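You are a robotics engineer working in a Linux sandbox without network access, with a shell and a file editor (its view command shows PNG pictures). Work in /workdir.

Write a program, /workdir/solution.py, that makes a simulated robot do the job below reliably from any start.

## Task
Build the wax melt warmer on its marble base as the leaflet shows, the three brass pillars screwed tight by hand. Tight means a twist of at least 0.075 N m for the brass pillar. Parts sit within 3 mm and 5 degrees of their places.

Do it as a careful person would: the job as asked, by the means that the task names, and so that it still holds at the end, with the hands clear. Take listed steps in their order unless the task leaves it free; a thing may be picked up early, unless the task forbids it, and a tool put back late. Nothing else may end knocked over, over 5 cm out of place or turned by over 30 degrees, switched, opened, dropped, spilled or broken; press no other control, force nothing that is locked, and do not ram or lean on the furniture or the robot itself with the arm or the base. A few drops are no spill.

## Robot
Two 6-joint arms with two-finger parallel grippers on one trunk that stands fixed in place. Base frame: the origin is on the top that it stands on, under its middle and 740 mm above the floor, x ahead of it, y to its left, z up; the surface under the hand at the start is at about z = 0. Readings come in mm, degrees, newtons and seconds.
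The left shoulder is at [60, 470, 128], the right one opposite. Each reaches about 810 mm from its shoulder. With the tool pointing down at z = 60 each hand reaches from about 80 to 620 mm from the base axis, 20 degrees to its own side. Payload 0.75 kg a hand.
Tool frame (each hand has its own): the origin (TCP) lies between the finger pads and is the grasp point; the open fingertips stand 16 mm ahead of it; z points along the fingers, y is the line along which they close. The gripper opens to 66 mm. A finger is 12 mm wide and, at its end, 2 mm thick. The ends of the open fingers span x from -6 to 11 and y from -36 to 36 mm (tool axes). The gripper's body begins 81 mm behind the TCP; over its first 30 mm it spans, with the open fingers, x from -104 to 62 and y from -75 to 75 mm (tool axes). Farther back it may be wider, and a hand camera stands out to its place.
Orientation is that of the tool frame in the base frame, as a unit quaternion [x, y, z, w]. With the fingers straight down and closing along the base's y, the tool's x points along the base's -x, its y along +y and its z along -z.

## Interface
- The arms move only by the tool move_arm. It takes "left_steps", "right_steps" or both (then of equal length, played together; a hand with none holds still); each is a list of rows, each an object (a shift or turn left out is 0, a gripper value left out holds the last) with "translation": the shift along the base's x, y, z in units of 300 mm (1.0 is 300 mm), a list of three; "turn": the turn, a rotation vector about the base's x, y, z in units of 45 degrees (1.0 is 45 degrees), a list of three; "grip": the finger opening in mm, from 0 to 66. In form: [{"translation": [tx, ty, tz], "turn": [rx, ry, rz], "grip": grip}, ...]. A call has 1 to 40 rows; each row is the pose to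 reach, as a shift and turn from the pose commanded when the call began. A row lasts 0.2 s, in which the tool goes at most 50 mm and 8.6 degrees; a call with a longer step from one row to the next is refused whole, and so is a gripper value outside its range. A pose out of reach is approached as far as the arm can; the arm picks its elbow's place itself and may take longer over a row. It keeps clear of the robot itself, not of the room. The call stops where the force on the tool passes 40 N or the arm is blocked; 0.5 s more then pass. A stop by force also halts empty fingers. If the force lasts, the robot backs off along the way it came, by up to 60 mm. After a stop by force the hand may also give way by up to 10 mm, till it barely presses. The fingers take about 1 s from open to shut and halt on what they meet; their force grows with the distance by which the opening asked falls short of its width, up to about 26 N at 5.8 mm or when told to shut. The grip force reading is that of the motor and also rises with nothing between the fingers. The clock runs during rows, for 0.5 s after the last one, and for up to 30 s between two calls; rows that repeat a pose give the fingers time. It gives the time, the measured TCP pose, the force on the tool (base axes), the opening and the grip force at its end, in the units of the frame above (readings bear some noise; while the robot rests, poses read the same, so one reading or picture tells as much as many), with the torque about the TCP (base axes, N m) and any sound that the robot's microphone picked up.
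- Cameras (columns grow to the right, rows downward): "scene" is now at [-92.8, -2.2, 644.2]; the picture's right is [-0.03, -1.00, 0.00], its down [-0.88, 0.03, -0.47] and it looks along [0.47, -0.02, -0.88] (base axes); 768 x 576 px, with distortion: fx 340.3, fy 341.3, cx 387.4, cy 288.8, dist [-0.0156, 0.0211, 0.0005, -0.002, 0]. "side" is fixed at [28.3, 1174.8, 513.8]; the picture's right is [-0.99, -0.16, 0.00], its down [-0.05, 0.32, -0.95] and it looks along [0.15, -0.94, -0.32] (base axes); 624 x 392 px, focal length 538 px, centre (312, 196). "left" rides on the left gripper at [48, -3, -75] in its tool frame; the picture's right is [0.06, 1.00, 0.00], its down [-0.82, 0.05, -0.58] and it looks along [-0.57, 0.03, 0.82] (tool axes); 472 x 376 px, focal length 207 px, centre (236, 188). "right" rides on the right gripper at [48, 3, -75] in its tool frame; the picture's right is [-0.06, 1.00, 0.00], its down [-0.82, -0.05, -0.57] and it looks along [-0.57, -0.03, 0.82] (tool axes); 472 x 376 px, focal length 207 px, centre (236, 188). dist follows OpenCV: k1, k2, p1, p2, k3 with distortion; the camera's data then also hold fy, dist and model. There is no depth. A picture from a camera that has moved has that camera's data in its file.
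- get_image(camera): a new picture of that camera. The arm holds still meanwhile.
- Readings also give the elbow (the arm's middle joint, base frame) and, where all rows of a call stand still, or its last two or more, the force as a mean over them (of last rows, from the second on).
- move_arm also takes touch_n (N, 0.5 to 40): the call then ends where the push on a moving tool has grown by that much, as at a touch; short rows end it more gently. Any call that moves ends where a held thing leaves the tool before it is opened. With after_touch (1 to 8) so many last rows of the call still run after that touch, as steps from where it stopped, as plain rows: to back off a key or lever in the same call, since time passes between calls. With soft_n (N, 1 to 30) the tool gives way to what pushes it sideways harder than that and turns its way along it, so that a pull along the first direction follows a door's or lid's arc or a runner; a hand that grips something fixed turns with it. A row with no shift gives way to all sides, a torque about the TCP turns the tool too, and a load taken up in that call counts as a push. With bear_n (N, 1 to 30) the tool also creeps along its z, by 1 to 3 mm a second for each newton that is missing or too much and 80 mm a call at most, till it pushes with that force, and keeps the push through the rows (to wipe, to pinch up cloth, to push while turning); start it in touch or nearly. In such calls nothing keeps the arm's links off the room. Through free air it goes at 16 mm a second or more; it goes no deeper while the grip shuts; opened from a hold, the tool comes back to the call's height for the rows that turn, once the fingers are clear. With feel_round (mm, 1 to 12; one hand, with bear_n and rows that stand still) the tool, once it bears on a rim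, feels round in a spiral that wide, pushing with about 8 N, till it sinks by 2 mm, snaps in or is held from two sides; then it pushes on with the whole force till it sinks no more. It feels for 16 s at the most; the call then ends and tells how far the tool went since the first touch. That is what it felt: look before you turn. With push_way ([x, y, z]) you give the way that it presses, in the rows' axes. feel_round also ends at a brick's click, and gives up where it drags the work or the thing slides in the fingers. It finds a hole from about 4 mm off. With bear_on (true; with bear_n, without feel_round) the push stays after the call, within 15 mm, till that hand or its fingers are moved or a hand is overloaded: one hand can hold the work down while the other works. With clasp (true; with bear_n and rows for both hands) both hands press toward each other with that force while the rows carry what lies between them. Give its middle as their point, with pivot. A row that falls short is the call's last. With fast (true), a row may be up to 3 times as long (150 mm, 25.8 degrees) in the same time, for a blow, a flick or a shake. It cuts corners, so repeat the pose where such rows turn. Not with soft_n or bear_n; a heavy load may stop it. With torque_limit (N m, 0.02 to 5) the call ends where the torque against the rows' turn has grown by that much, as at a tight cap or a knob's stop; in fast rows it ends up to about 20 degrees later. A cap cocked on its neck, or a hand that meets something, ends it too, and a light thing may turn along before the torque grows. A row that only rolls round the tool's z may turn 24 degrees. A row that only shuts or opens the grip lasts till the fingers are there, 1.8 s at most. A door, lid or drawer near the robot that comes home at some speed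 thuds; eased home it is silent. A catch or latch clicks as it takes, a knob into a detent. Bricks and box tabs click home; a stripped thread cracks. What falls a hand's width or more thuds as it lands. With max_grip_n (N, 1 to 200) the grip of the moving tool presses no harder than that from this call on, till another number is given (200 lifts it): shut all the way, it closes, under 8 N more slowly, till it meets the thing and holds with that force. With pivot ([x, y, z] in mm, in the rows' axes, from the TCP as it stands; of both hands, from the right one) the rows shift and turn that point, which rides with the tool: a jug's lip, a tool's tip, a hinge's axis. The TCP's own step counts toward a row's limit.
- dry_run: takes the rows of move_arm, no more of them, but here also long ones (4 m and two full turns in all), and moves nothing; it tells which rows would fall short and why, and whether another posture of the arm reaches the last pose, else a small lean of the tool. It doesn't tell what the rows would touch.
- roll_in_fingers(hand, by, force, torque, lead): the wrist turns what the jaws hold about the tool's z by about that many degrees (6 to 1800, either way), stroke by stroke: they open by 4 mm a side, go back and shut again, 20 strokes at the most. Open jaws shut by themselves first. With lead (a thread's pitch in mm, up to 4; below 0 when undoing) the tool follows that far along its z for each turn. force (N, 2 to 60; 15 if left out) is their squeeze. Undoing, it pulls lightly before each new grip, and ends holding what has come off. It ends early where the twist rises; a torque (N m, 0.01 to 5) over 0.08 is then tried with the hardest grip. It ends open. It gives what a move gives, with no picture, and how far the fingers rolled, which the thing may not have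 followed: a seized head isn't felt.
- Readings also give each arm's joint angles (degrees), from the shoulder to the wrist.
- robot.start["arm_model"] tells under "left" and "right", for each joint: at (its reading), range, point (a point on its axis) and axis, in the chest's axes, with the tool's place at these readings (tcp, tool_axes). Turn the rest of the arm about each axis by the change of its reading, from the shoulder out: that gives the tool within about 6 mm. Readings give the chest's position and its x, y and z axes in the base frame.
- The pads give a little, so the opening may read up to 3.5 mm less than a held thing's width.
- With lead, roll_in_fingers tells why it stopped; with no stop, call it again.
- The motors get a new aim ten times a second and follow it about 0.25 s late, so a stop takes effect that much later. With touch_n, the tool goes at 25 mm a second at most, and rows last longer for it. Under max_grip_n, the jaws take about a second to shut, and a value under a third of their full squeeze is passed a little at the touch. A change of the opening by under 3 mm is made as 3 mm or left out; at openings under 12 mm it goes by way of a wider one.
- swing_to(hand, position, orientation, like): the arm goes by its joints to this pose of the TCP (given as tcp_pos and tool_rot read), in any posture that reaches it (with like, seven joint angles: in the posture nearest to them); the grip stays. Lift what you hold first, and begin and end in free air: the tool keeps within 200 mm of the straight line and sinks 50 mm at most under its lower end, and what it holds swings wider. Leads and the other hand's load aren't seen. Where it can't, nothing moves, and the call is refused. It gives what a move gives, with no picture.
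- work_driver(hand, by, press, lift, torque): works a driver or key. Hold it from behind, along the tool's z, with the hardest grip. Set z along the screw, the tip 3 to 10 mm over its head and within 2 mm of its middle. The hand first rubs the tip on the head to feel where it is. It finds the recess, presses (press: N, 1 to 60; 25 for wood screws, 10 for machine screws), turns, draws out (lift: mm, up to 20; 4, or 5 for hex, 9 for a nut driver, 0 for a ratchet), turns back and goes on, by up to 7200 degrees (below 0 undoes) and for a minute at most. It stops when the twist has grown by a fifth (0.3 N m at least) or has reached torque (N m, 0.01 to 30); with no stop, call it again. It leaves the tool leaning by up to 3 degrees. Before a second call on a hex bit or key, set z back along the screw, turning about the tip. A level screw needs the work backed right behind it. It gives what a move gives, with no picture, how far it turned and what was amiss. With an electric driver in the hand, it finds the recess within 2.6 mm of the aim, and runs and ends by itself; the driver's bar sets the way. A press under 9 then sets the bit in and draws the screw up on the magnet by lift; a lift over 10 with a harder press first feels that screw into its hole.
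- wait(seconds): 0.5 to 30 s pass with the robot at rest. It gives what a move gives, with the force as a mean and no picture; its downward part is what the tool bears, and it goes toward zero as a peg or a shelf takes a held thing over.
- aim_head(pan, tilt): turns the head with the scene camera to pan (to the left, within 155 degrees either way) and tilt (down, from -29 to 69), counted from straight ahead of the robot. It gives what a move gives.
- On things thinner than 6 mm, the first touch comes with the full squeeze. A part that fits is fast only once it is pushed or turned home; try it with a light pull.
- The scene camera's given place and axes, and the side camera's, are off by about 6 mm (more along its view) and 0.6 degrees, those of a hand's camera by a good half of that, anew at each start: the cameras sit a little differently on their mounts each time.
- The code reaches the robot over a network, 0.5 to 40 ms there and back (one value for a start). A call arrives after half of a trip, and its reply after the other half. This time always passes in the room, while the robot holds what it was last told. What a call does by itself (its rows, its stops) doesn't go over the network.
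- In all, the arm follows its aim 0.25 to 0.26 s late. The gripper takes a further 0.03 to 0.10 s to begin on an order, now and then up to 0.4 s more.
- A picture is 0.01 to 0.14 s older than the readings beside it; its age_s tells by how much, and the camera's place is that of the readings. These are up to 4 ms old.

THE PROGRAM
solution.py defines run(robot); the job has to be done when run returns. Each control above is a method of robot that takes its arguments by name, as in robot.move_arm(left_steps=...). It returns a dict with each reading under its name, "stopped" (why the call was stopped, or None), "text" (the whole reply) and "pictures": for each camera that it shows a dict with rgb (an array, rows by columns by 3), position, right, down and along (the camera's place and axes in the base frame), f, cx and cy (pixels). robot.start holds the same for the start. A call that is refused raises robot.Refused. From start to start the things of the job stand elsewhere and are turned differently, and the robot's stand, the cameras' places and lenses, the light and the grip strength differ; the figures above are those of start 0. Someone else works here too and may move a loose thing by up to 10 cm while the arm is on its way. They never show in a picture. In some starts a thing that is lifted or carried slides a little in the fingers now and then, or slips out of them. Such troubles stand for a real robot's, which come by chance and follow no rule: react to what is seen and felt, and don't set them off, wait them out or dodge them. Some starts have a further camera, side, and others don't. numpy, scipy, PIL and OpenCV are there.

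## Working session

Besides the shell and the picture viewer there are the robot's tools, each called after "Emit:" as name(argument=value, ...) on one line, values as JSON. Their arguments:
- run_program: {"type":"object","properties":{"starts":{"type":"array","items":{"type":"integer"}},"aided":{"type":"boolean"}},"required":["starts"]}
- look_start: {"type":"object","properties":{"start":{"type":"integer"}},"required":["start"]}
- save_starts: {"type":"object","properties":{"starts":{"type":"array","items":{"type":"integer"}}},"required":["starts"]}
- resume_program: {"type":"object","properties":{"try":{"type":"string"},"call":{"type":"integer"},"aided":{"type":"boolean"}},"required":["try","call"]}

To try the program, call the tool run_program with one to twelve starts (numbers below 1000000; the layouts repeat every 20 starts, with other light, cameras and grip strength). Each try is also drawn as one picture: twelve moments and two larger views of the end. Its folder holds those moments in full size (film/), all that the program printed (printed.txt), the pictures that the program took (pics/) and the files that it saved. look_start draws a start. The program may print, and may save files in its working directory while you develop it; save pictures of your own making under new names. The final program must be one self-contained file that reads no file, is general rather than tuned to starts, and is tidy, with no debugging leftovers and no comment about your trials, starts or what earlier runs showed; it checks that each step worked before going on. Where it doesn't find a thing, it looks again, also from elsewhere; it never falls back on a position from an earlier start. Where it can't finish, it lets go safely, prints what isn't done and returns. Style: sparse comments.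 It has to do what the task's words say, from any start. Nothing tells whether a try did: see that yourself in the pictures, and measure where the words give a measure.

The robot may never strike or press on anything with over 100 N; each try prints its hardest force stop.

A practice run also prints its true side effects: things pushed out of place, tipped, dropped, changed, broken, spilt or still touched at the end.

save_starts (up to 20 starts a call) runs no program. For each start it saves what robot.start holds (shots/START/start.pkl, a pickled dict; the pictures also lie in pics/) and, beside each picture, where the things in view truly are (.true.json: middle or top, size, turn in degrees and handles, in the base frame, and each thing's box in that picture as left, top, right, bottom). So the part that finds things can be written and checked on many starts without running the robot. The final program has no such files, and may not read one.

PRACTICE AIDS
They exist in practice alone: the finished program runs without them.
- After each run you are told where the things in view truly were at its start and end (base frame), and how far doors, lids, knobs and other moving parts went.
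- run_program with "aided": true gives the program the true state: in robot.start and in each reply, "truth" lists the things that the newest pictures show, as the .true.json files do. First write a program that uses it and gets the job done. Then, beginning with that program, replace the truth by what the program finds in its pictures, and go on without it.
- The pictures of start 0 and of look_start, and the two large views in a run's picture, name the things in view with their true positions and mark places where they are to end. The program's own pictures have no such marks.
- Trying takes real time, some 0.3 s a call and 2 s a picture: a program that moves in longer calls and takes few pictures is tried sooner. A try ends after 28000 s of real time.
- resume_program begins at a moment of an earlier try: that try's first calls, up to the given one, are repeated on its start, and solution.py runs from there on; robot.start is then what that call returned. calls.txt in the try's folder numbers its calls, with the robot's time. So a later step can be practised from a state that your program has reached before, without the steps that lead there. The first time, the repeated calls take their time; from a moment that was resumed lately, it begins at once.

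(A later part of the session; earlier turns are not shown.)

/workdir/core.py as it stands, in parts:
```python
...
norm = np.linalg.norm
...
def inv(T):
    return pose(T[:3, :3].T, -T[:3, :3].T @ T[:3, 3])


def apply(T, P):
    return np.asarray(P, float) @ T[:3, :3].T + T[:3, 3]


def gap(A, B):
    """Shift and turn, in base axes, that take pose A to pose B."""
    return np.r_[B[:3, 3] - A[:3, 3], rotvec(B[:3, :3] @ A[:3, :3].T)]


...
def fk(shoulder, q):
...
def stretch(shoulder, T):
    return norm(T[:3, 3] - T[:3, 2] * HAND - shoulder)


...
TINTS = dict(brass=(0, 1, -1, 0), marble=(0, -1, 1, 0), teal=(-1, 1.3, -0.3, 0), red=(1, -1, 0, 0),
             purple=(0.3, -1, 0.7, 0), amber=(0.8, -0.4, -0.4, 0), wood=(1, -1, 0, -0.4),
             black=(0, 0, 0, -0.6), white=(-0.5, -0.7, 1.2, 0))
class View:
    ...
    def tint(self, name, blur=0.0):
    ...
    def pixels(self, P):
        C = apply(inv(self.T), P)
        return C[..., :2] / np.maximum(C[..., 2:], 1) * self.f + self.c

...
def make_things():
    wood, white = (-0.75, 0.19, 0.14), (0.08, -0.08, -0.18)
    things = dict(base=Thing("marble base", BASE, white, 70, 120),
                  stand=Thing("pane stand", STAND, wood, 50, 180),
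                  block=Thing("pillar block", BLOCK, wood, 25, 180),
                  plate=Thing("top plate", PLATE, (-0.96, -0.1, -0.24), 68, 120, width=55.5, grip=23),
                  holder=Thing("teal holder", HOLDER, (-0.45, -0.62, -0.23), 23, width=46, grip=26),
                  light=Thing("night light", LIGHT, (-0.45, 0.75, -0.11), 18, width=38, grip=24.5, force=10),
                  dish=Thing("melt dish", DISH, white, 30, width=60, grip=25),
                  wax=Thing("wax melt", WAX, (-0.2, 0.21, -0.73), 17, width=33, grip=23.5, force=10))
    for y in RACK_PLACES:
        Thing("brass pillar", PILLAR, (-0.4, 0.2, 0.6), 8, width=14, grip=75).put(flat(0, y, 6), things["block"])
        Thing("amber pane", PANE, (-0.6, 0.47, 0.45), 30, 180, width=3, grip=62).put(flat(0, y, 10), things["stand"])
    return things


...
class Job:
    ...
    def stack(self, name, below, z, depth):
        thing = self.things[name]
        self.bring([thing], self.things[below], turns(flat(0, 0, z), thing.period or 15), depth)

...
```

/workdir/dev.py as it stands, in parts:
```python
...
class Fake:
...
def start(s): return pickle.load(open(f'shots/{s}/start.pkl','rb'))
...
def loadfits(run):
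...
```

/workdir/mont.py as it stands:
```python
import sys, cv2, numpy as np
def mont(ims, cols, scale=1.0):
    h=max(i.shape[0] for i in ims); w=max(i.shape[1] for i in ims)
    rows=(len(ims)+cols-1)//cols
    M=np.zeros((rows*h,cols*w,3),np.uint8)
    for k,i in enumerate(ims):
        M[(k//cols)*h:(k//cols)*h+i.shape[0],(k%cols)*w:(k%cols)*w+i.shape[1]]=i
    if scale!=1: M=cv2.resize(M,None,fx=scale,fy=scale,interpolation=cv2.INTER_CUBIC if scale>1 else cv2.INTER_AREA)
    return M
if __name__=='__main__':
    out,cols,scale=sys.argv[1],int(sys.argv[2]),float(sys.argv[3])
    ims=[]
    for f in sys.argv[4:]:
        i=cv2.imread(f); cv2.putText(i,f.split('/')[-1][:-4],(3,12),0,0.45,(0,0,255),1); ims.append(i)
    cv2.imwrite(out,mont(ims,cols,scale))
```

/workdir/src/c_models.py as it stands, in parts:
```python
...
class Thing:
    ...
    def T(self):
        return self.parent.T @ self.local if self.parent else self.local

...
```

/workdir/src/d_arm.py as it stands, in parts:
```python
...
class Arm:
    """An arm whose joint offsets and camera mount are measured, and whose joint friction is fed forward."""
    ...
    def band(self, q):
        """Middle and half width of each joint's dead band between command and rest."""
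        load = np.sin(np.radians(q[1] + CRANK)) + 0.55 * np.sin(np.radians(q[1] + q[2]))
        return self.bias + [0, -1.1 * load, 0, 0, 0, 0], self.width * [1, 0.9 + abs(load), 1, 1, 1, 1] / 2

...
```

View /workdir/v/a.png

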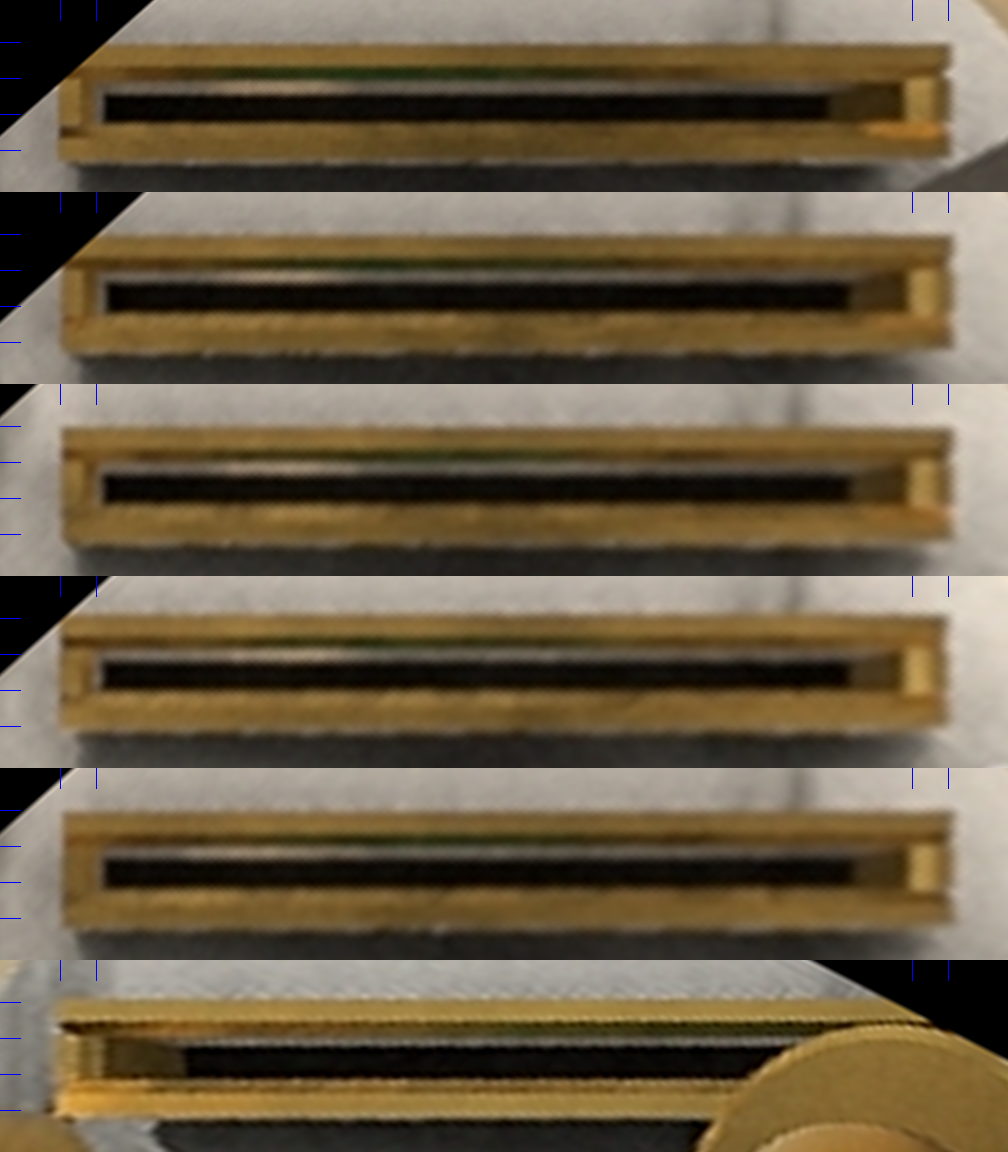

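```bash
cd /workdir && cat t7.py; cat > t12.py <<'E'
from dev import *
import sys
M=pickle.load(open(f'runs/{sys.argv[1]}/moves.pkl','rb'))
a=Arm(Fake(start(0)),'left')
for i,m in enumerate(M):
    if m['t']<float(sys.argv[2]) or m['t']>float(sys.argv[3]): continue
    c=m['commands'][-1]; q=m['q']; mid,half=a.band(q)
    prev=np.vstack([m['c0'],m['commands']])
    d=np.diff(prev,axis=0); way=np.array([np.sign(x[abs(x)>1e-6][-1]) if (abs(x)>1e-6).any() else 0 for x in d.T])
    print('%d %s %-8s t%.0f held%d'%(i,m['side'][0],m['who'][:8],m['t'],m['held']),'dq',q-m['q0'],'lead',(c-q-mid),'res',np.where(way!=0,c-q-mid-way*half,np.nan), 'F',m['force'])
E
python t12.py 018_start18 690 830 | cut -c1-260
```

```text
from dev import *
import sys
M=pickle.load(open(glob.glob(f'runs/{sys.argv[1]}*/moves.pkl')[0],'rb'))
a=Arm(Fake(start(0)),'left')
for m in M[:60]:
    c=m['commands'][-1]; mid,half=a.band(m['q'])
    d=np.diff(np.vstack([m['c0'],m['commands']]),axis=0)
    way=[int(np.sign(next((x for x in d[::-1,j] if abs(x)>1e-9),0))) for j in range(6)]
    print(m['side'][0],m['who'][:7].ljust(7),'q',m['q'].round(0),'c-q-mid',c-m['q']-mid,way,'half1 %.2f'%half[1])
251 r move     t694 held0 dq [-58.91 -70.48  79.12   2.69  -8.5  -57.7 ] lead [ 0.29 -0.89  2.71 -1.07 -1.44  0.54] res [ 0.46 -0.27  2.31 -1.17 -1.61  0.69] F [6.0, 0.2, 2.6]
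252 l move     t700 held0 dq [-49.8   20.09   5.08  -3.   -28.04  66.6 ] lead [-0.02  2.36  1.22 -0.15 -1.25  0.29] res [ 0.15  1.58  0.82 -0.05 -1.07  0.14] F [0.5, 0.3, 2.5]
253 l move     t704 held0 dq [ -2.02   5.91   5.67   1.39 -10.02  -2.1 ] lead [ 0.06  2.84  0.61  0.08 -1.17  0.3 ] res [ 0.23  2.03  0.21 -0.02 -0.99  0.45] F [0.7, 0.3, 3.0]
254 l move     t705 held0 dq [ 0.11  0.56 -0.49  0.1   0.03  0.6 ] lead [ 0.37  2.74 -0.32 -0.02 -0.77  0.31] res [ 0.2   1.93  0.08   nan -0.94  0.16] F [-3.6, 4.2, -0.1]
255 l g        t706 held0 dq [ 0.02  0.05 -0.08  0.01  0.04  0.  ] lead [ 0.35  2.7  -0.24 -0.03 -0.81  0.31] res [nan nan nan nan nan nan] F [-3.6, 3.3, 0.6]
256 l move     t708 held1 dq [ 0.13 -1.73 -2.52 -0.04  4.35  0.1 ] lead [ 0.22  0.79  0.01  0.01 -0.86  0.21] res [  nan  1.59  0.41   nan -1.03   nan] F [-0.4, -0.1, -4.1]
257 l move     t715 held1 dq [ -6.36  47.6  -78.93   1.02  31.47 -21.1 ] lead [ 0.14  1.65  1.76 -0.57 -0.98  0.38] res [ 0.31  0.49  1.36 -0.67 -0.8   0.53] F [0.5, -1.4, 2.4]
258 l move     t717 held1 dq [ 0.31 -0.01  0.32 -0.8   0.13  0.8 ] lead [ 0.53 -0.69  2.52 -1.02 -1.33  0.66] res [ 0.36  0.46  2.12 -0.92 -1.16  0.51] F [5.3, -6.0, 1.5]
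259 l move     t719 held1 dq [-0.09 -0.08  2.75  0.   -1.27 -0.2 ] lead [ 0.24  2.17  0.53 -0.71 -0.47  0.2 ] res [ 0.41  1.01  0.13 -0.81 -0.3   0.35] F [2.4, -2.6, 1.3]
260 l move     t721 held1 dq [ 0.02  0.82 -2.68  0.01  1.1  -0.4 ] lead [ 0.22  1.89  0.42 -0.61 -0.36  0.45] res [  nan  0.73  0.82 -0.71 -0.53  0.6 ] F [-6.7, 11.1, -2.8]
261 l move     t722 held1 dq [-0.02 -0.02  0.02  0.19  0.03  0.5 ] lead [ 0.24 -0.68  1.89 -0.66 -0.98  0.49] res [  nan  0.48  1.49 -0.76 -0.81  0.34] F [6.4, -9.1, 1.1]
262 l move     t724 held1 dq [-0.03 -0.07  0.48 -0.21 -0.28 -0.4 ] lead [ 0.26 -0.86  2.08 -0.7  -0.98  0.33] res [  nan  0.3   1.68 -0.6  -0.8   0.48] F [5.9, -9.8, 1.1]
263 l move     t725 held1 dq [ 0.24 -0.17  0.73  0.01 -0.08  0.5 ] lead [ 0.38 -0.88  1.53 -0.36 -0.9   0.27] res [ 0.21  0.28  1.13 -0.46   nan  0.12] F [-0.4, 0.6, -2.9]
264 l move     t727 held1 dq [-0.23 -1.21  3.06  0.39 -3.04 -0.7 ] lead [ 0.12  0.16  1.26 -0.63 -1.04  0.28] res [ 0.29 -0.99  0.86 -0.73 -0.87  0.43] F [5.0, -6.4, 3.3]
265 l move     t728 held1 dq [-0.22 -0.45  1.6  -0.31 -2.13  0.1 ] lead [ 0.65  2.93  0.4  -0.46  0.34  0.48] res [ 0.48  1.78 -0.   -0.36  0.52  0.33] F [-3.1, 1.0, 7.2]
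266 l bring    t729 held0 dq [0.2  0.58 0.2  0.1  0.11 0.  ] lead [ 0.45  2.36  0.2  -0.56  0.23  0.48] res [nan nan nan nan nan nan] F [-0.2, 1.7, 1.0]
267 l move     t732 held0 dq [ -0.08   1.09 -14.25   0.21  11.76   0.  ] lead [ 0.46  0.81  2.53 -0.76 -1.39  0.36] res [ 0.63 -0.35  2.93   nan -1.57  0.21] F [-0.6, -1.0, 1.5]
268 l move     t739 held0 dq [ 58.19 -73.33  79.31  -0.01  -4.58 -44.4 ] lead [ 2.13 -0.67  2.79 -1.42 -2.03  1.72] res [ 1.96 -0.06  2.39 -1.32 -2.2   1.87] F [5.2, -0.8, 2.5]
269 r move     t745 held0 dq [ 60.11  73.44 -79.4    3.41  -1.23 -27.3 ] lead [ 0.82 -0.89  6.5  -1.86 -4.57  0.64] res [ 0.65 -2.05  6.1  -1.96 -4.39  0.79] F [0.6, 2.1, 2.3]
270 r move     t747 held0 dq [ 0.09 -0.93  2.98 -0.6  -2.18  0.  ] lead [ 0.29 -2.16  1.39 -0.22 -1.18  0.21] res [ 0.12 -1.    0.99 -0.12 -1.01  0.06] F [8.3, 13.5, 2.4]
271 r move     t751 held0 dq [  0.3   -3.05  15.31  -0.3  -13.45  -0.9 ] lead [ 0.15  0.82  0.02 -0.02 -0.3   0.23] res [-0.02 -0.33 -0.38  0.08 -0.13  0.38] F [-1.1, -2.1, -0.2]
272 r move     t752 held0 dq [-0.06  0.11 -1.    0.01  0.8   0.8 ] lead [-0.26  1.38 -1.15  0.38  0.13  0.03] res [-0.09  0.23 -0.75  0.28 -0.05 -0.12] F [-7.3, -10.3, -1.8]
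273 r move     t753 held0 dq [-0.2   0.8  -0.69  0.3   0.1  -0.7 ] lead [-0.14  1.15 -0.83  0.27  0.1  -0.06] res [ 0.03 -0.01 -0.43  0.17 -0.07  0.09] F [-7.7, -11.0, -2.5]
274 r move     t755 held0 dq [ 0.15  0.01  0.06 -0.02  0.15  0.2 ] lead [ 0.18 -1.41  0.23 -0.02 -0.05  0.24] res [ 0.01 -0.25 -0.17  0.08   nan  0.09] F [6.8, 9.7, 1.3]
275 r g        t756 held0 dq [ 0.02 -0.03 -0.01 -0.09  0.3   0.1 ] lead [ 0.16 -1.38  0.24  0.07 -0.35  0.14] res [nan nan nan nan nan nan] F [6.9, 9.7, -0.5]
276 r move     t758 held1 dq [ 0.03 -0.08 -2.44 -0.09  3.05  0.4 ] lead [ 0.13  1.02 -2.46  0.16  1.31  0.09] res [  nan  2.17 -2.06   nan  1.13 -0.06] F [-4.4, -6.2, -1.5]
277 r move     t765 held1 dq [-3.94  0.38 -4.44 -8.11  3.18 55.3 ] lead [-0.17  1.26 -1.12  0.07  0.3  -0.07] res [-0.    0.11 -0.72 -0.03  0.47 -0.22] F [-8.5, -10.0, -4.1]
278 r move     t768 held1 dq [ 0.09  0.44  2.2  -0.4  -1.42  0.2 ] lead [ 0.22  1.41 -0.73 -0.27  0.24 -0.06] res [ 0.05  0.26 -1.13 -0.17  0.41 -0.21] F [2.4, 2.8, 3.2]
279 r move     t770 held1 dq [ 0.02 -0.01  0.03 -0.39 -1.06 -0.3 ] lead [ 0.2  -0.98  0.19 -0.09 -0.64 -0.11] res [  nan  0.18 -0.21  0.01 -0.46  0.04] F [5.8, 8.0, 1.8]
280 r move     t771 held1 dq [ 0.04 -0.06  0.87  0.41 -1.    0.2 ] lead [ 0.16 -0.96  0.25 -0.13 -0.52  0.23] res [  nan -2.12 -0.15 -0.23 -0.34  0.08] F [7.5, 9.9, 1.7]
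281 r move     t772 held1 dq [ 0.11  0.01  0.47 -0.4  -0.15  0.1 ] lead [ 0.05 -0.97 -0.17 -0.16  0.1   0.18] res [  nan -2.13 -0.57 -0.06 -0.07  0.03] F [9.0, 11.4, 2.8]
282 r move     t774 held1 dq [-0.07 -0.04 -0.97  0.28  0.6  -0.2 ] lead [-0.19 -0.93 -0.41 -0.08 -0.23  0.03] res [-0.02 -2.08 -0.01 -0.18 -0.4   0.18] F [2.0, 3.8, -0.4]
283 r move     t775 held1 dq [-0.14 -0.32  1.67 -0.08 -1.42  0.4 ] lead [-0.13 -0.61 -0.71 -0.32  0.52  0.07] res [ 0.04  0.55 -1.11 -0.22  0.69 -0.08] F [8.4, 12.9, 2.8]
284 r move     t777 held1 dq [ 0.18  0.22  1.71 -0.11 -1.71  0.2 ] lead [ 0.07  1.45 -0.49 -0.26  0.28 -0.13] res [-0.1   0.3  -0.89 -0.16  0.45   nan] F [3.2, 5.2, 11.2]
285 r bring    t778 held0 dq [-0.01  0.13  0.02 -0.3   0.06 -0.1 ] lead [ 0.08  1.33 -0.51  0.05  0.22 -0.03] res [nan nan nan nan nan nan] F [-1.8, -4.1, 0.5]
286 r move     t780 held0 dq [ -0.02   3.64 -18.49  -0.01  15.09  -1.6 ] lead [ 0.1  -0.07  1.81 -0.07 -1.34  0.15] res [  nan -1.23  2.21 -0.17 -1.52  0.3 ] F [-7.4, -9.9, -3.7]
287 r move     t785 held0 dq [-56.3  -76.02  85.04   5.29  -2.42 -26.7 ] lead [-0.13 -1.13  0.26  0.11  0.18  0.08] res [ 0.04 -0.52 -0.14  0.01  0.    0.23] F [5.3, -0.2, 2.1]
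288 l move     t791 held0 dq [-42.69  26.97  -2.04 -10.09 -29.27  76.6 ] lead [ 0.01  2.26  1.16 -0.08 -1.22  0.79] res [ 0.18  1.42  0.76  0.02 -1.04  0.64] F [0.6, -1.0, 2.3]
289 l move     t794 held0 dq [-1.56  5.73  4.3   0.67 -8.96  0.9 ] lead [ 0.03  2.54  0.69 -0.16 -0.89  0.66] res [ 0.2   1.68  0.29 -0.06 -0.72  0.51] F [1.5, -0.3, 2.2]
290 l move     t795 held0 dq [-0.05  0.35 -0.48 -0.18  0.39  0.  ] lead [ 0.08  2.46 -0.11 -0.09 -0.6   0.22] res [  nan  1.59  0.29  0.01 -0.78  0.37] F [-4.0, 3.2, -0.7]
291 l g        t796 held0 dq [-0.09  0.03 -0.06  0.1   0.01 -0.6 ] lead [ 0.18  2.43 -0.04 -0.19 -0.61  0.82] res [nan nan nan nan nan nan] F [-3.2, 3.6, 0.1]
292 l move     t799 held1 dq [-0.02 -1.44 -2.43  0.49  4.2  -1.3 ] lead [ 0.2   0.29  0.2  -0.06 -0.84  0.83] res [  nan  1.15  0.6  -0.16 -1.01  0.98] F [0.2, 0.0, -4.4]
293 l move     t806 held1 dq [ -7.62  37.75 -64.3   10.23  20.97 -85.  ] lead [ 0.66  0.56  3.32 -1.56 -2.73  1.04] res [ 0.83 -0.59  2.92 -1.66 -2.56  1.19] F [1.4, -1.8, 1.5]
294 l move     t808 held1 dq [ 0.69 -1.72  2.75 -1.61 -1.7   1.  ] lead [ 0.12 -1.61  0.22 -0.17 -0.37 -0.04] res [-0.05 -0.47 -0.18 -0.07 -0.19 -0.19] F [6.0, -8.2, 0.5]
295 l move     t810 held1 dq [ 0.18 -0.52  2.08 -0.61 -2.21 -0.5 ] lead [ 0.02 -1.62  0.72 -0.07 -0.87 -0.42] res [-0.15 -0.49  0.32  0.03 -0.7  -0.27] F [7.0, -8.3, -0.1]
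296 l move     t813 held1 dq [ 0.27  0.15  0.84 -1.31 -0.54  0.3 ] lead [ 0.13  0.98  0.23 -0.23 -0.69 -0.14] res [-0.04 -0.15 -0.17 -0.13 -0.51 -0.29] F [0.4, -0.3, 2.1]
297 l move     t814 held1 dq [ 0.14  0.36 -0.39 -0.29 -0.03  0.  ] lead [ 0.1   0.97 -0.65 -0.11 -0.13 -0.14] res [-0.07 -0.17 -0.25 -0.01 -0.3    nan] F [-5.1, 5.1, -0.3]
298 l move     t816 held1 dq [ 0.08 -0.44  1.84 -0.11 -2.34  0.1 ] lead [ 0.02  1.64  0.74  0.27 -0.74 -0.2 ] res [  nan  2.77  0.34  0.17 -0.57 -0.35] F [1.6, -2.4, 16.2]
299 l move     t818 held1 dq [-0.08 -0.62  1.21  0.21 -1.38  0.  ] lead [-0.24  2.39  0.1   0.07 -0.04 -0.2 ] res [-0.07  1.26 -0.3  -0.03  0.13   nan] F [4.0, -3.5, 17.7]
300 l move     t820 held1 dq [-0.11  1.31 -4.51  0.1   4.89 -0.5 ] lead [-0.12  0.66 -0.16 -0.03 -0.17 -0.08] res [  nan -0.48  0.24   nan -0.34  0.07] F [-7.3, 8.4, -2.6]
301 l move     t822 held1 dq [-0.02 -0.52  2.04  0.19 -1.    0.7 ] lead [ 0.2  -1.27 -0.37  0.04  0.12  0.31] res [ 0.03 -0.14 -0.77 -0.06  0.3   0.16] F [7.0, -8.0, 0.2]
302 l move     t823 held1 dq [ 0.15  0.3  -1.32 -0.08  0.98  0.2 ] lead [ 0.15  1.04 -0.86 -0.13  0.13  0.2 ] res [-0.02 -0.09 -0.46 -0.03 -0.05  0.05] F [-7.5, 8.2, -1.8]
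303 l move     t824 held1 dq [-0.03  0.39  0.39 -0.11 -0.3   0.  ] lead [-0.21  0.7  -0.14 -0.02 -0.27 -0.22] res [-0.04 -0.43 -0.54   nan -0.09 -0.07] F [-5.8, 8.3, -2.7]
304 l move     t826 held1 dq [-0.13 -0.26 -0.5   0.29  0.03 -0.1 ] lead [-0.08 -1.65 -0.53 -0.09 -0.34 -0.23] res [  nan -0.51 -0.13 -0.19 -0.17 -0.08] F [1.9, -1.6, -3.0]
305 l move     t827 held1 dq [ 0.03 -0.35  0.7  -0.09 -0.23 -0.2 ] lead [ 0.2  -1.38 -0.01 -0.35 -0.19 -0.03] res [ 0.03 -0.25 -0.41 -0.25 -0.02   nan] F [7.9, -9.5, -0.3]
306 l move     t829 held1 dq [ 0.1   0.12  1.13 -0.3  -2.08  0.  ] lead [ 0.16  1.3   1.13 -0.11 -0.79  0.32] res [-0.01  0.17  0.73 -0.01 -0.61  0.17] F [1.6, -3.1, 14.3]
```

```bash
cd /workdir && cat > t12.py <<'E'
from dev import *
import sys
np.set_printoptions(precision=1)
M=pickle.load(open(f'runs/{sys.argv[1]}/moves.pkl','rb'))
for side in ('left','right'):
  a=Arm(Fake(start(0)),side)
  for i,m in enumerate(M):
    if m['side']!=side: continue
    c=m['commands'][-1]; q=m['q']; mid,half=a.band(q)
    d=np.diff(np.vstack([m['c0'],m['commands']]),axis=0); way=np.array([np.sign(x[abs(x)>1e-6][-1]) if (abs(x)>1e-6).any() else 0 for x in d.T])
    if 'torque_limit' in m['o'] and abs(c-q)[5]>3: print(side[0],i,'t%.0f'%m['t'],'STOP')
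    if abs(q-m['q0'])[:3].max()<6 or 'torque_limit' in m['o']: continue
    A,B=fk(a.shoulder,q+mid+way*half),fk(a.shoulder,c)
    g=gap(A,B)
    print(side[0],i,'t%.0f'%m['t'],'str %.0f max %.0f'%(stretch(a.shoulder,B),max(stretch(a.shoulder,fk(a.shoulder,x)) for x in m['commands'])),g[:3],A[:3,:3].T@g[3:])
E
python t12.py 018_start18 | cut -c1-200
```

```text
l 0 t5 str 401 max 550 [1.  0.4 3.5] [-0.1 -0.8  0. ]
l 2 t17 str 597 max 597 [ 0.3 -1.6  3.8] [ 0.2 -0.7 -0. ]
l 5 t36 str 515 max 594 [ 0.2 -1.5  4.3] [-0.  -0.5  0.3]
l 6 t39 str 595 max 597 [ 1.3 -0.7  6.4] [ 0.1 -0.8 -0.1]
l 7 t45 str 405 max 597 [0.1 0.1 1.9] [-0.  -0.3  0.2]
l 14 t84 str 342 max 403 [ 3.4 -0.6  2.4] [ 0.  -0.6 -0.4]
l 20 t101 str 595 max 597 [1.3 0.6 0.4] [-0.1  0.1  0.1]
l 27 t112 str 596 max 596 [ 1.4 -1.   2.2] [ 0.1 -0.4 -0.4]
l 28 t117 str 557 max 598 [ 1.1 -0.5  2.3] [-0.1 -0.3 -0.2]
l 41 t147 str 594 max 598 [-0.5 -2.1  1.4] [ 0.1 -0.3  0.1]
l 47 t158 str 594 max 594 [-1.8 -1.4  1.8] [-0.1 -0.3 -0. ]
l 48 t165 str 400 max 598 [0.2 0.5 3.8] [-0.  -0.4  0. ]
l 164 t471 str 591 max 591 [ 0.  -0.5  3.5] [ 0.2  0.6 -0.3]
l 165 t475 str 557 max 589 [ 1.9 -0.8  4.1] [ 0.4  0.3 -0.1]
l 187 t534 STOP
l 195 t548 STOP
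l 197 t551 str 584 max 584 [ -1.2   2.8 -11.3] [1.2 0.4 0.3]
l 198 t558 str 392 max 580 [ -0.7   2.4 -11.3] [1.5 0.1 0.3]
l 252 t700 str 378 max 391 [ -0.   1. -13.] [1.2 0.5 0.1]
l 257 t715 str 589 max 598 [ -0.4   1.9 -12.1] [1.2 0.4 0.4]
l 267 t732 str 597 max 597 [  2.    3.6 -11.8] [ 1.2  0.3 -0.1]
l 268 t739 str 391 max 597 [ -0.2   3.1 -12.5] [1.3 0.3 0.2]
l 288 t791 str 405 max 415 [  0.5   1.4 -12.8] [1.  0.4 0.3]
l 293 t806 str 577 max 598 [  1.3   2.5 -10. ] [1.6 0.2 0.4]
r 1 t9 str 401 max 529 [-0.5 -1.1  2.2] [-0.1 -0.6  0.1]
r 8 t50 str 598 max 598 [1.8 1.9 2.6] [ 0.  -0.4  0.2]
r 11 t69 str 549 max 595 [0.6 2.5 3.7] [-0.1 -0.8  0.3]
r 12 t73 str 598 max 600 [2.2 0.7 4.6] [ 0.1 -0.7  0.2]
r 13 t80 str 407 max 600 [0.6 2.  3.4] [-0.2 -0.7  0.1]
r 49 t169 str 432 max 432 [1.5 2.  3.3] [-0.1 -0.8 -0. ]
r 51 t174 str 400 max 428 [2.7 1.  2.2] [ 0.2 -0.5  0.4]
r 57 t187 str 585 max 598 [0.3 1.6 6.4] [-0.1 -0.8 -0. ]
r 63 t199 str 595 max 595 [-0.4  1.2  2.6] [ 0.1 -0.6 -0.2]
r 68 t214 str 597 max 597 [ -0.7  -0.2 -23.5] [-1.5  1.   0.7]
r 72 t229 str 596 max 596 [-0.   1.2  3. ] [ 0.3 -0.4  0.1]
r 76 t244 str 596 max 596 [0.3 1.1 1.7] [ 0.2 -0.4 -0.1]
r 84 t262 str 596 max 596 [-0.2  1.4  1.9] [ 0.  -0.4  0.1]
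r 88 t277 str 596 max 596 [ -0.7   0.6 -22.6] [-1.6  1.   0.6]
r 92 t293 str 597 max 597 [ -1.1   0.3 -22.8] [-1.7  1.   0.7]
r 97 t308 str 597 max 597 [0.4 0.4 1.3] [-0.1 -0.2 -0.1]
r 105 t328 str 597 max 597 [0.6 1.3 2.3] [ 0.3 -0.2 -0.1]
r 110 t345 str 599 max 599 [0.7 0.5 3. ] [ 0.2 -0.4 -0. ]
r 115 t363 str 600 max 600 [0.3 1.  2. ] [-0.  -0.2  0.1]
r 119 t377 str 601 max 601 [ 1.   1.5 11.4] [ 0.8 -0.8 -0.1]
r 126 t397 str 602 max 602 [0.6 0.6 2.8] [ 0.1 -0.4 -0. ]
r 132 t406 STOP
r 140 t418 STOP
r 144 t423 STOP
r 146 t427 str 594 max 594 [ -0.9  -2.1 -14.7] [-0.2  1.3  0.6]
r 147 t430 str 445 max 584 [ -0.6  -1.1 -12. ] [-0.4  1.2  0.5]
r 148 t434 str 424 max 444 [  0.4  -0.9 -14.8] [-0.4  1.4  0.5]
r 154 t446 str 586 max 599 [-0.1 -2.5 -5.6] [-0.1  0.4  0.4]
r 162 t460 str 599 max 599 [  1.2  -4.9 -13.5] [-0.2  1.6  0.8]
r 163 t466 str 386 max 596 [ -2.5  -4.4 -14.3] [-0.3  1.6  0.6]
r 199 t562 str 558 max 558 [  0.3  -2.4 -13.6] [-0.5  1.3  0.8]
r 200 t565 str 533 max 555 [  0.4  -3.3 -14.9] [-0.4  1.3  0.4]
r 205 t576 str 581 max 588 [-1.2 -2.3 13.1] [-0.8 -1.1  0.4]
r 214 t590 str 579 max 579 [ -1.7  -1.9 -23.6] [-0.5  1.2 -0.4]
r 216 t595 str 557 max 568 [ -1.9  -3.  -11.1] [0.1 2.2 0.4]
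r 239 t672 STOP
r 248 t686 STOP
r 250 t690 str 598 max 598 [ -1.1  -0.7 -11.6] [1.2 0.6 0.4]
r 251 t694 str 396 max 595 [ -1.9  -2.1 -10.8] [1.2 0.3 0.2]
r 269 t745 str 594 max 596 [ -0.2  -0.5 -11.3] [1.8 0.5 0.2]
r 271 t751 str 579 max 595 [1.  1.8 5.7] [ 0.3 -0.8  0.4]
r 286 t780 str 601 max 601 [-0.3  0.3  1.2] [-0.1 -0.6  0.1]
r 287 t785 str 395 max 598 [-0.7  0.2  2.8] [-0.  -0.7  0.2]
```

```bash
cd /workdir && cat > t11.py <<'E'
from dev import *
ims=[]
for run in ('018_start18','018_start0'):
  F=loadfits(run)
  idx=[i for i,e in enumerate(F) if e['who']=='in_hand' and e['name']=='amber pane']
  print(run,idx)
  for i in idx[:12]:
    e=F[i]; v=e['view']; T=e['T']
    s=np.sign(apply(inv(T),v.T[:3,3])[0])
    a,b,c=v.pixels(apply(T,[[-s*33.7,0,76],[s*33.7,0,76],[s*33.7,0,0]]))
    d=(b-a)/norm(b-a); n=d[::-1]*[1,-1]; k=4
    g=np.stack(np.meshgrid(np.arange(-14,14,1/k),np.arange(-25,55,1/k)),-1)
    uv=(b+g[...,:1]*n+g[...,1:]*d).astype(np.float32)
    im=cv2.remap(v.rgb[...,::-1].copy(),uv[...,0],uv[...,1],cv2.INTER_CUBIC)
    for p in (b,c):
        y=int(((p-b)@d+25)*k); cv2.line(im,(0,y),(15,y),(255,0,0),2)
    cv2.putText(im,str(i),(3,12),0,0.45,(0,0,255),1)
    ims.append(im)
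cv2.imwrite('v/a.png',mont(ims,12))
E
python t11.py
```

```text
018_start18 [76, 77, 79, 84, 85, 87, 92, 93, 95, 97, 99, 101, 103, 105]
018_start0 [65, 66, 68, 70, 72, 74, 76]
```

View /workdir/v/a.png

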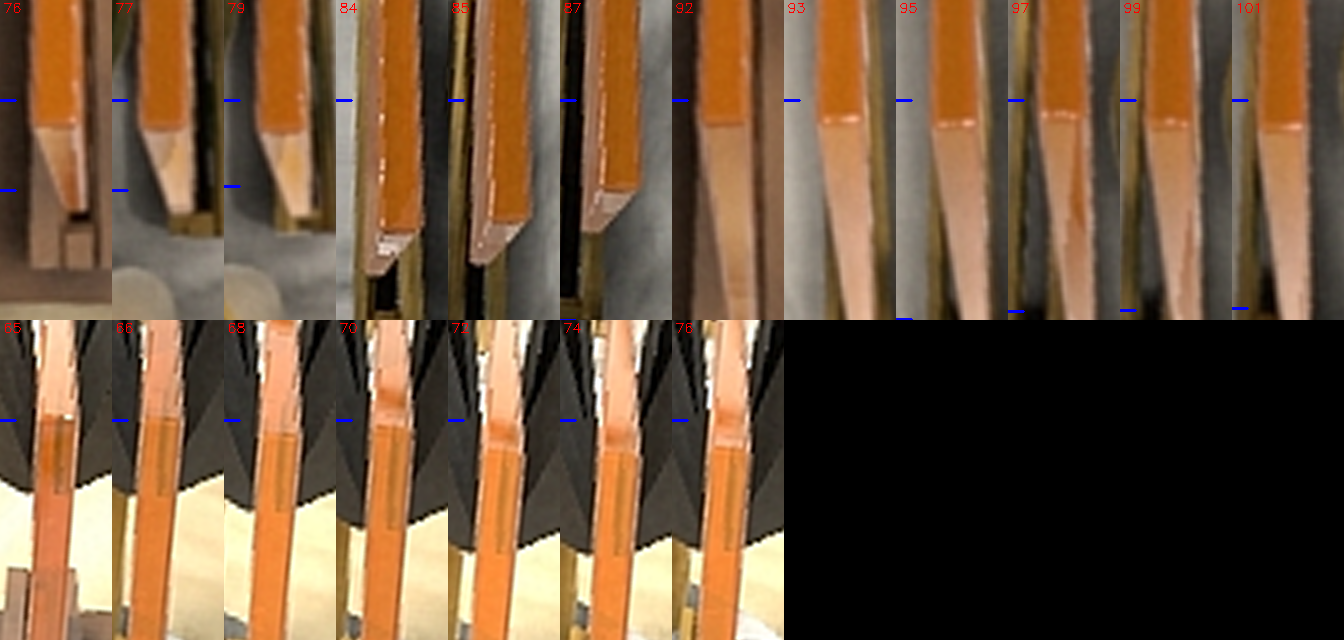

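```bash
cd /workdir && head -30 runs/018_start18/printed.txt; sed -n 55,70p runs/018_start18/calls.txt | cut -c1-220; cat > t11.py <<'E'
from dev import *
TINTS['h']=(1,-1.6,0.6,0.1)
ims=[];im2=[]
for run in ('018_start18','018_start0'):
  F=loadfits(run)
  idx=[i for i,e in enumerate(F) if e['who']=='in_hand' and e['name']=='amber pane']
  for i in idx[:9 if run[-1]=='8' else 3]:
    e=F[i]; v=e['view']; T=e['T']
    s=np.sign(apply(inv(T),v.T[:3,3])[0])
    a,b,c=v.pixels(apply(T,[[-s*33.7,0,76],[s*33.7,0,76],[s*33.7,0,0]]))
    d=(b-a)/norm(b-a); n=d[::-1]*[1,-1]; k=4
    g=np.stack(np.meshgrid(np.arange(-12,12,1/k),np.arange(-25,25,1/k)),-1)
    row=[]
    for p in (a,c):
        uv=(p+g[...,:1]*n+g[...,1:]*d).astype(np.float32)
        im=cv2.remap(v.rgb[...,::-1].copy(),uv[...,0],uv[...,1],cv2.INTER_CUBIC)
        t=cv2.remap(v.tint('h'),uv[...,0],uv[...,1],cv2.INTER_CUBIC)
        t=np.repeat(np.clip((t-0.35)*500,0,255).astype(np.uint8)[...,None],3,2)
        for x in (im,t): cv2.line(x,(0,100),(15,100),(255,0,0),2)
        row+=[im,t]
    cv2.putText(row[0],str(i),(3,12),0,0.45,(0,0,255),1)
    ims.append(np.vstack(row))
cv2.imwrite('v/a.png',mont(ims,12))
E
python t11.py
```

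```text
 survey  [417.4  13.3]
 survey ['marble'] [417.4  13.4]
[array([ 1.2, -0.2,  0.4, -3.6, -0.6,  1.2]), array([-1.9, -0.4,  0.8,  3.2,  1.1, -2.7])] [0.5 7.8 0. ]
CK 0 30
 pick t93 l teal holder tilt 0 True open 45.1 [ 0.3  0.1 -1.2 -0.2  0.1  0.2] f13
   down (0, 0) -3 [ 0.2  0.4 -0.6 -0.1  0.1 -0.3]
 place t108 True f17
 seated True 0.95 [ 0.1  0.6  0.8  0.8 -0.4  0. ] true [416.0, 26.0] y-101 t0 z[18.0, 44.0] | true [416.0, 25.0] y-102 t0 z[0.0, 30.0]
CK 1 50
 pick t132 l night light tilt 0 False open 45.9  f20
 pick t141 l night light tilt 0 True open 37.0 [-1.1  0.1 -0.5  0.3  0.  -0.3] f22
   down (0, 0) -3 [ 0.2  0.1  0.3 -0.1  0.1  0. ]
 place t154 True f26
 seated True 0.97 [ 0.2  0.   0.   0.5  0.8 -0. ] true [417.0, 25.0] y90 t0 z[37.0, 58.0] | true [416.0, 25.0] y-102 t0 z[0.0, 30.0]
CK 2 76
 pick t181 r brass pillar tilt 22 True open 12.9 [-0.5  0.3 -0.7 -0.4  0.6  0.1] f31
   down (0, 0) -3 [ 0.9 -1.3  1.4 -0.4 -0.4 -0.4]
 place t194 True f35
   twist t206 r tilt 25 0.05 by 119  12.9
   twist t221 r tilt 25 0.05 by 117  12.9
   twist t236 r tilt 26 0.05 by 118  13.2
   twist t254 r tilt 26 0.05 by 118  12.9
   twist t269 r tilt 25 0.05 by 118  13.2
   twist t285 r tilt 25 0.05 by 118  12.9
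   twist t301 r tilt 25 0.05 by 118  12.9
   twist t321 r tilt 26 0.05 by 118  12.9
   twist t337 r tilt 25 0.05 by 117  12.9
   twist t355 r tilt 25 0.05 by 116  13.2
   twist t369 r tilt 25 0.05 by 116  12.9
   twist t389 r tilt 26 0.05 by 116  12.9
55 122.7 s move_arm
56 124.0 s move_arm
57 128.3 s move_arm
58 129.8 s move_arm
59 132.0 s move_arm
60 133.4 s move_arm
61 133.4 s get_image
62 136.3 s move_arm
63 137.7 s move_arm
64 139.8 s move_arm
65 141.9 s move_arm
66 141.9 s get_image
67 146.9 s move_arm
68 146.9 s get_image
69 149.2 s move_arm
70 149.2 s get_image
```

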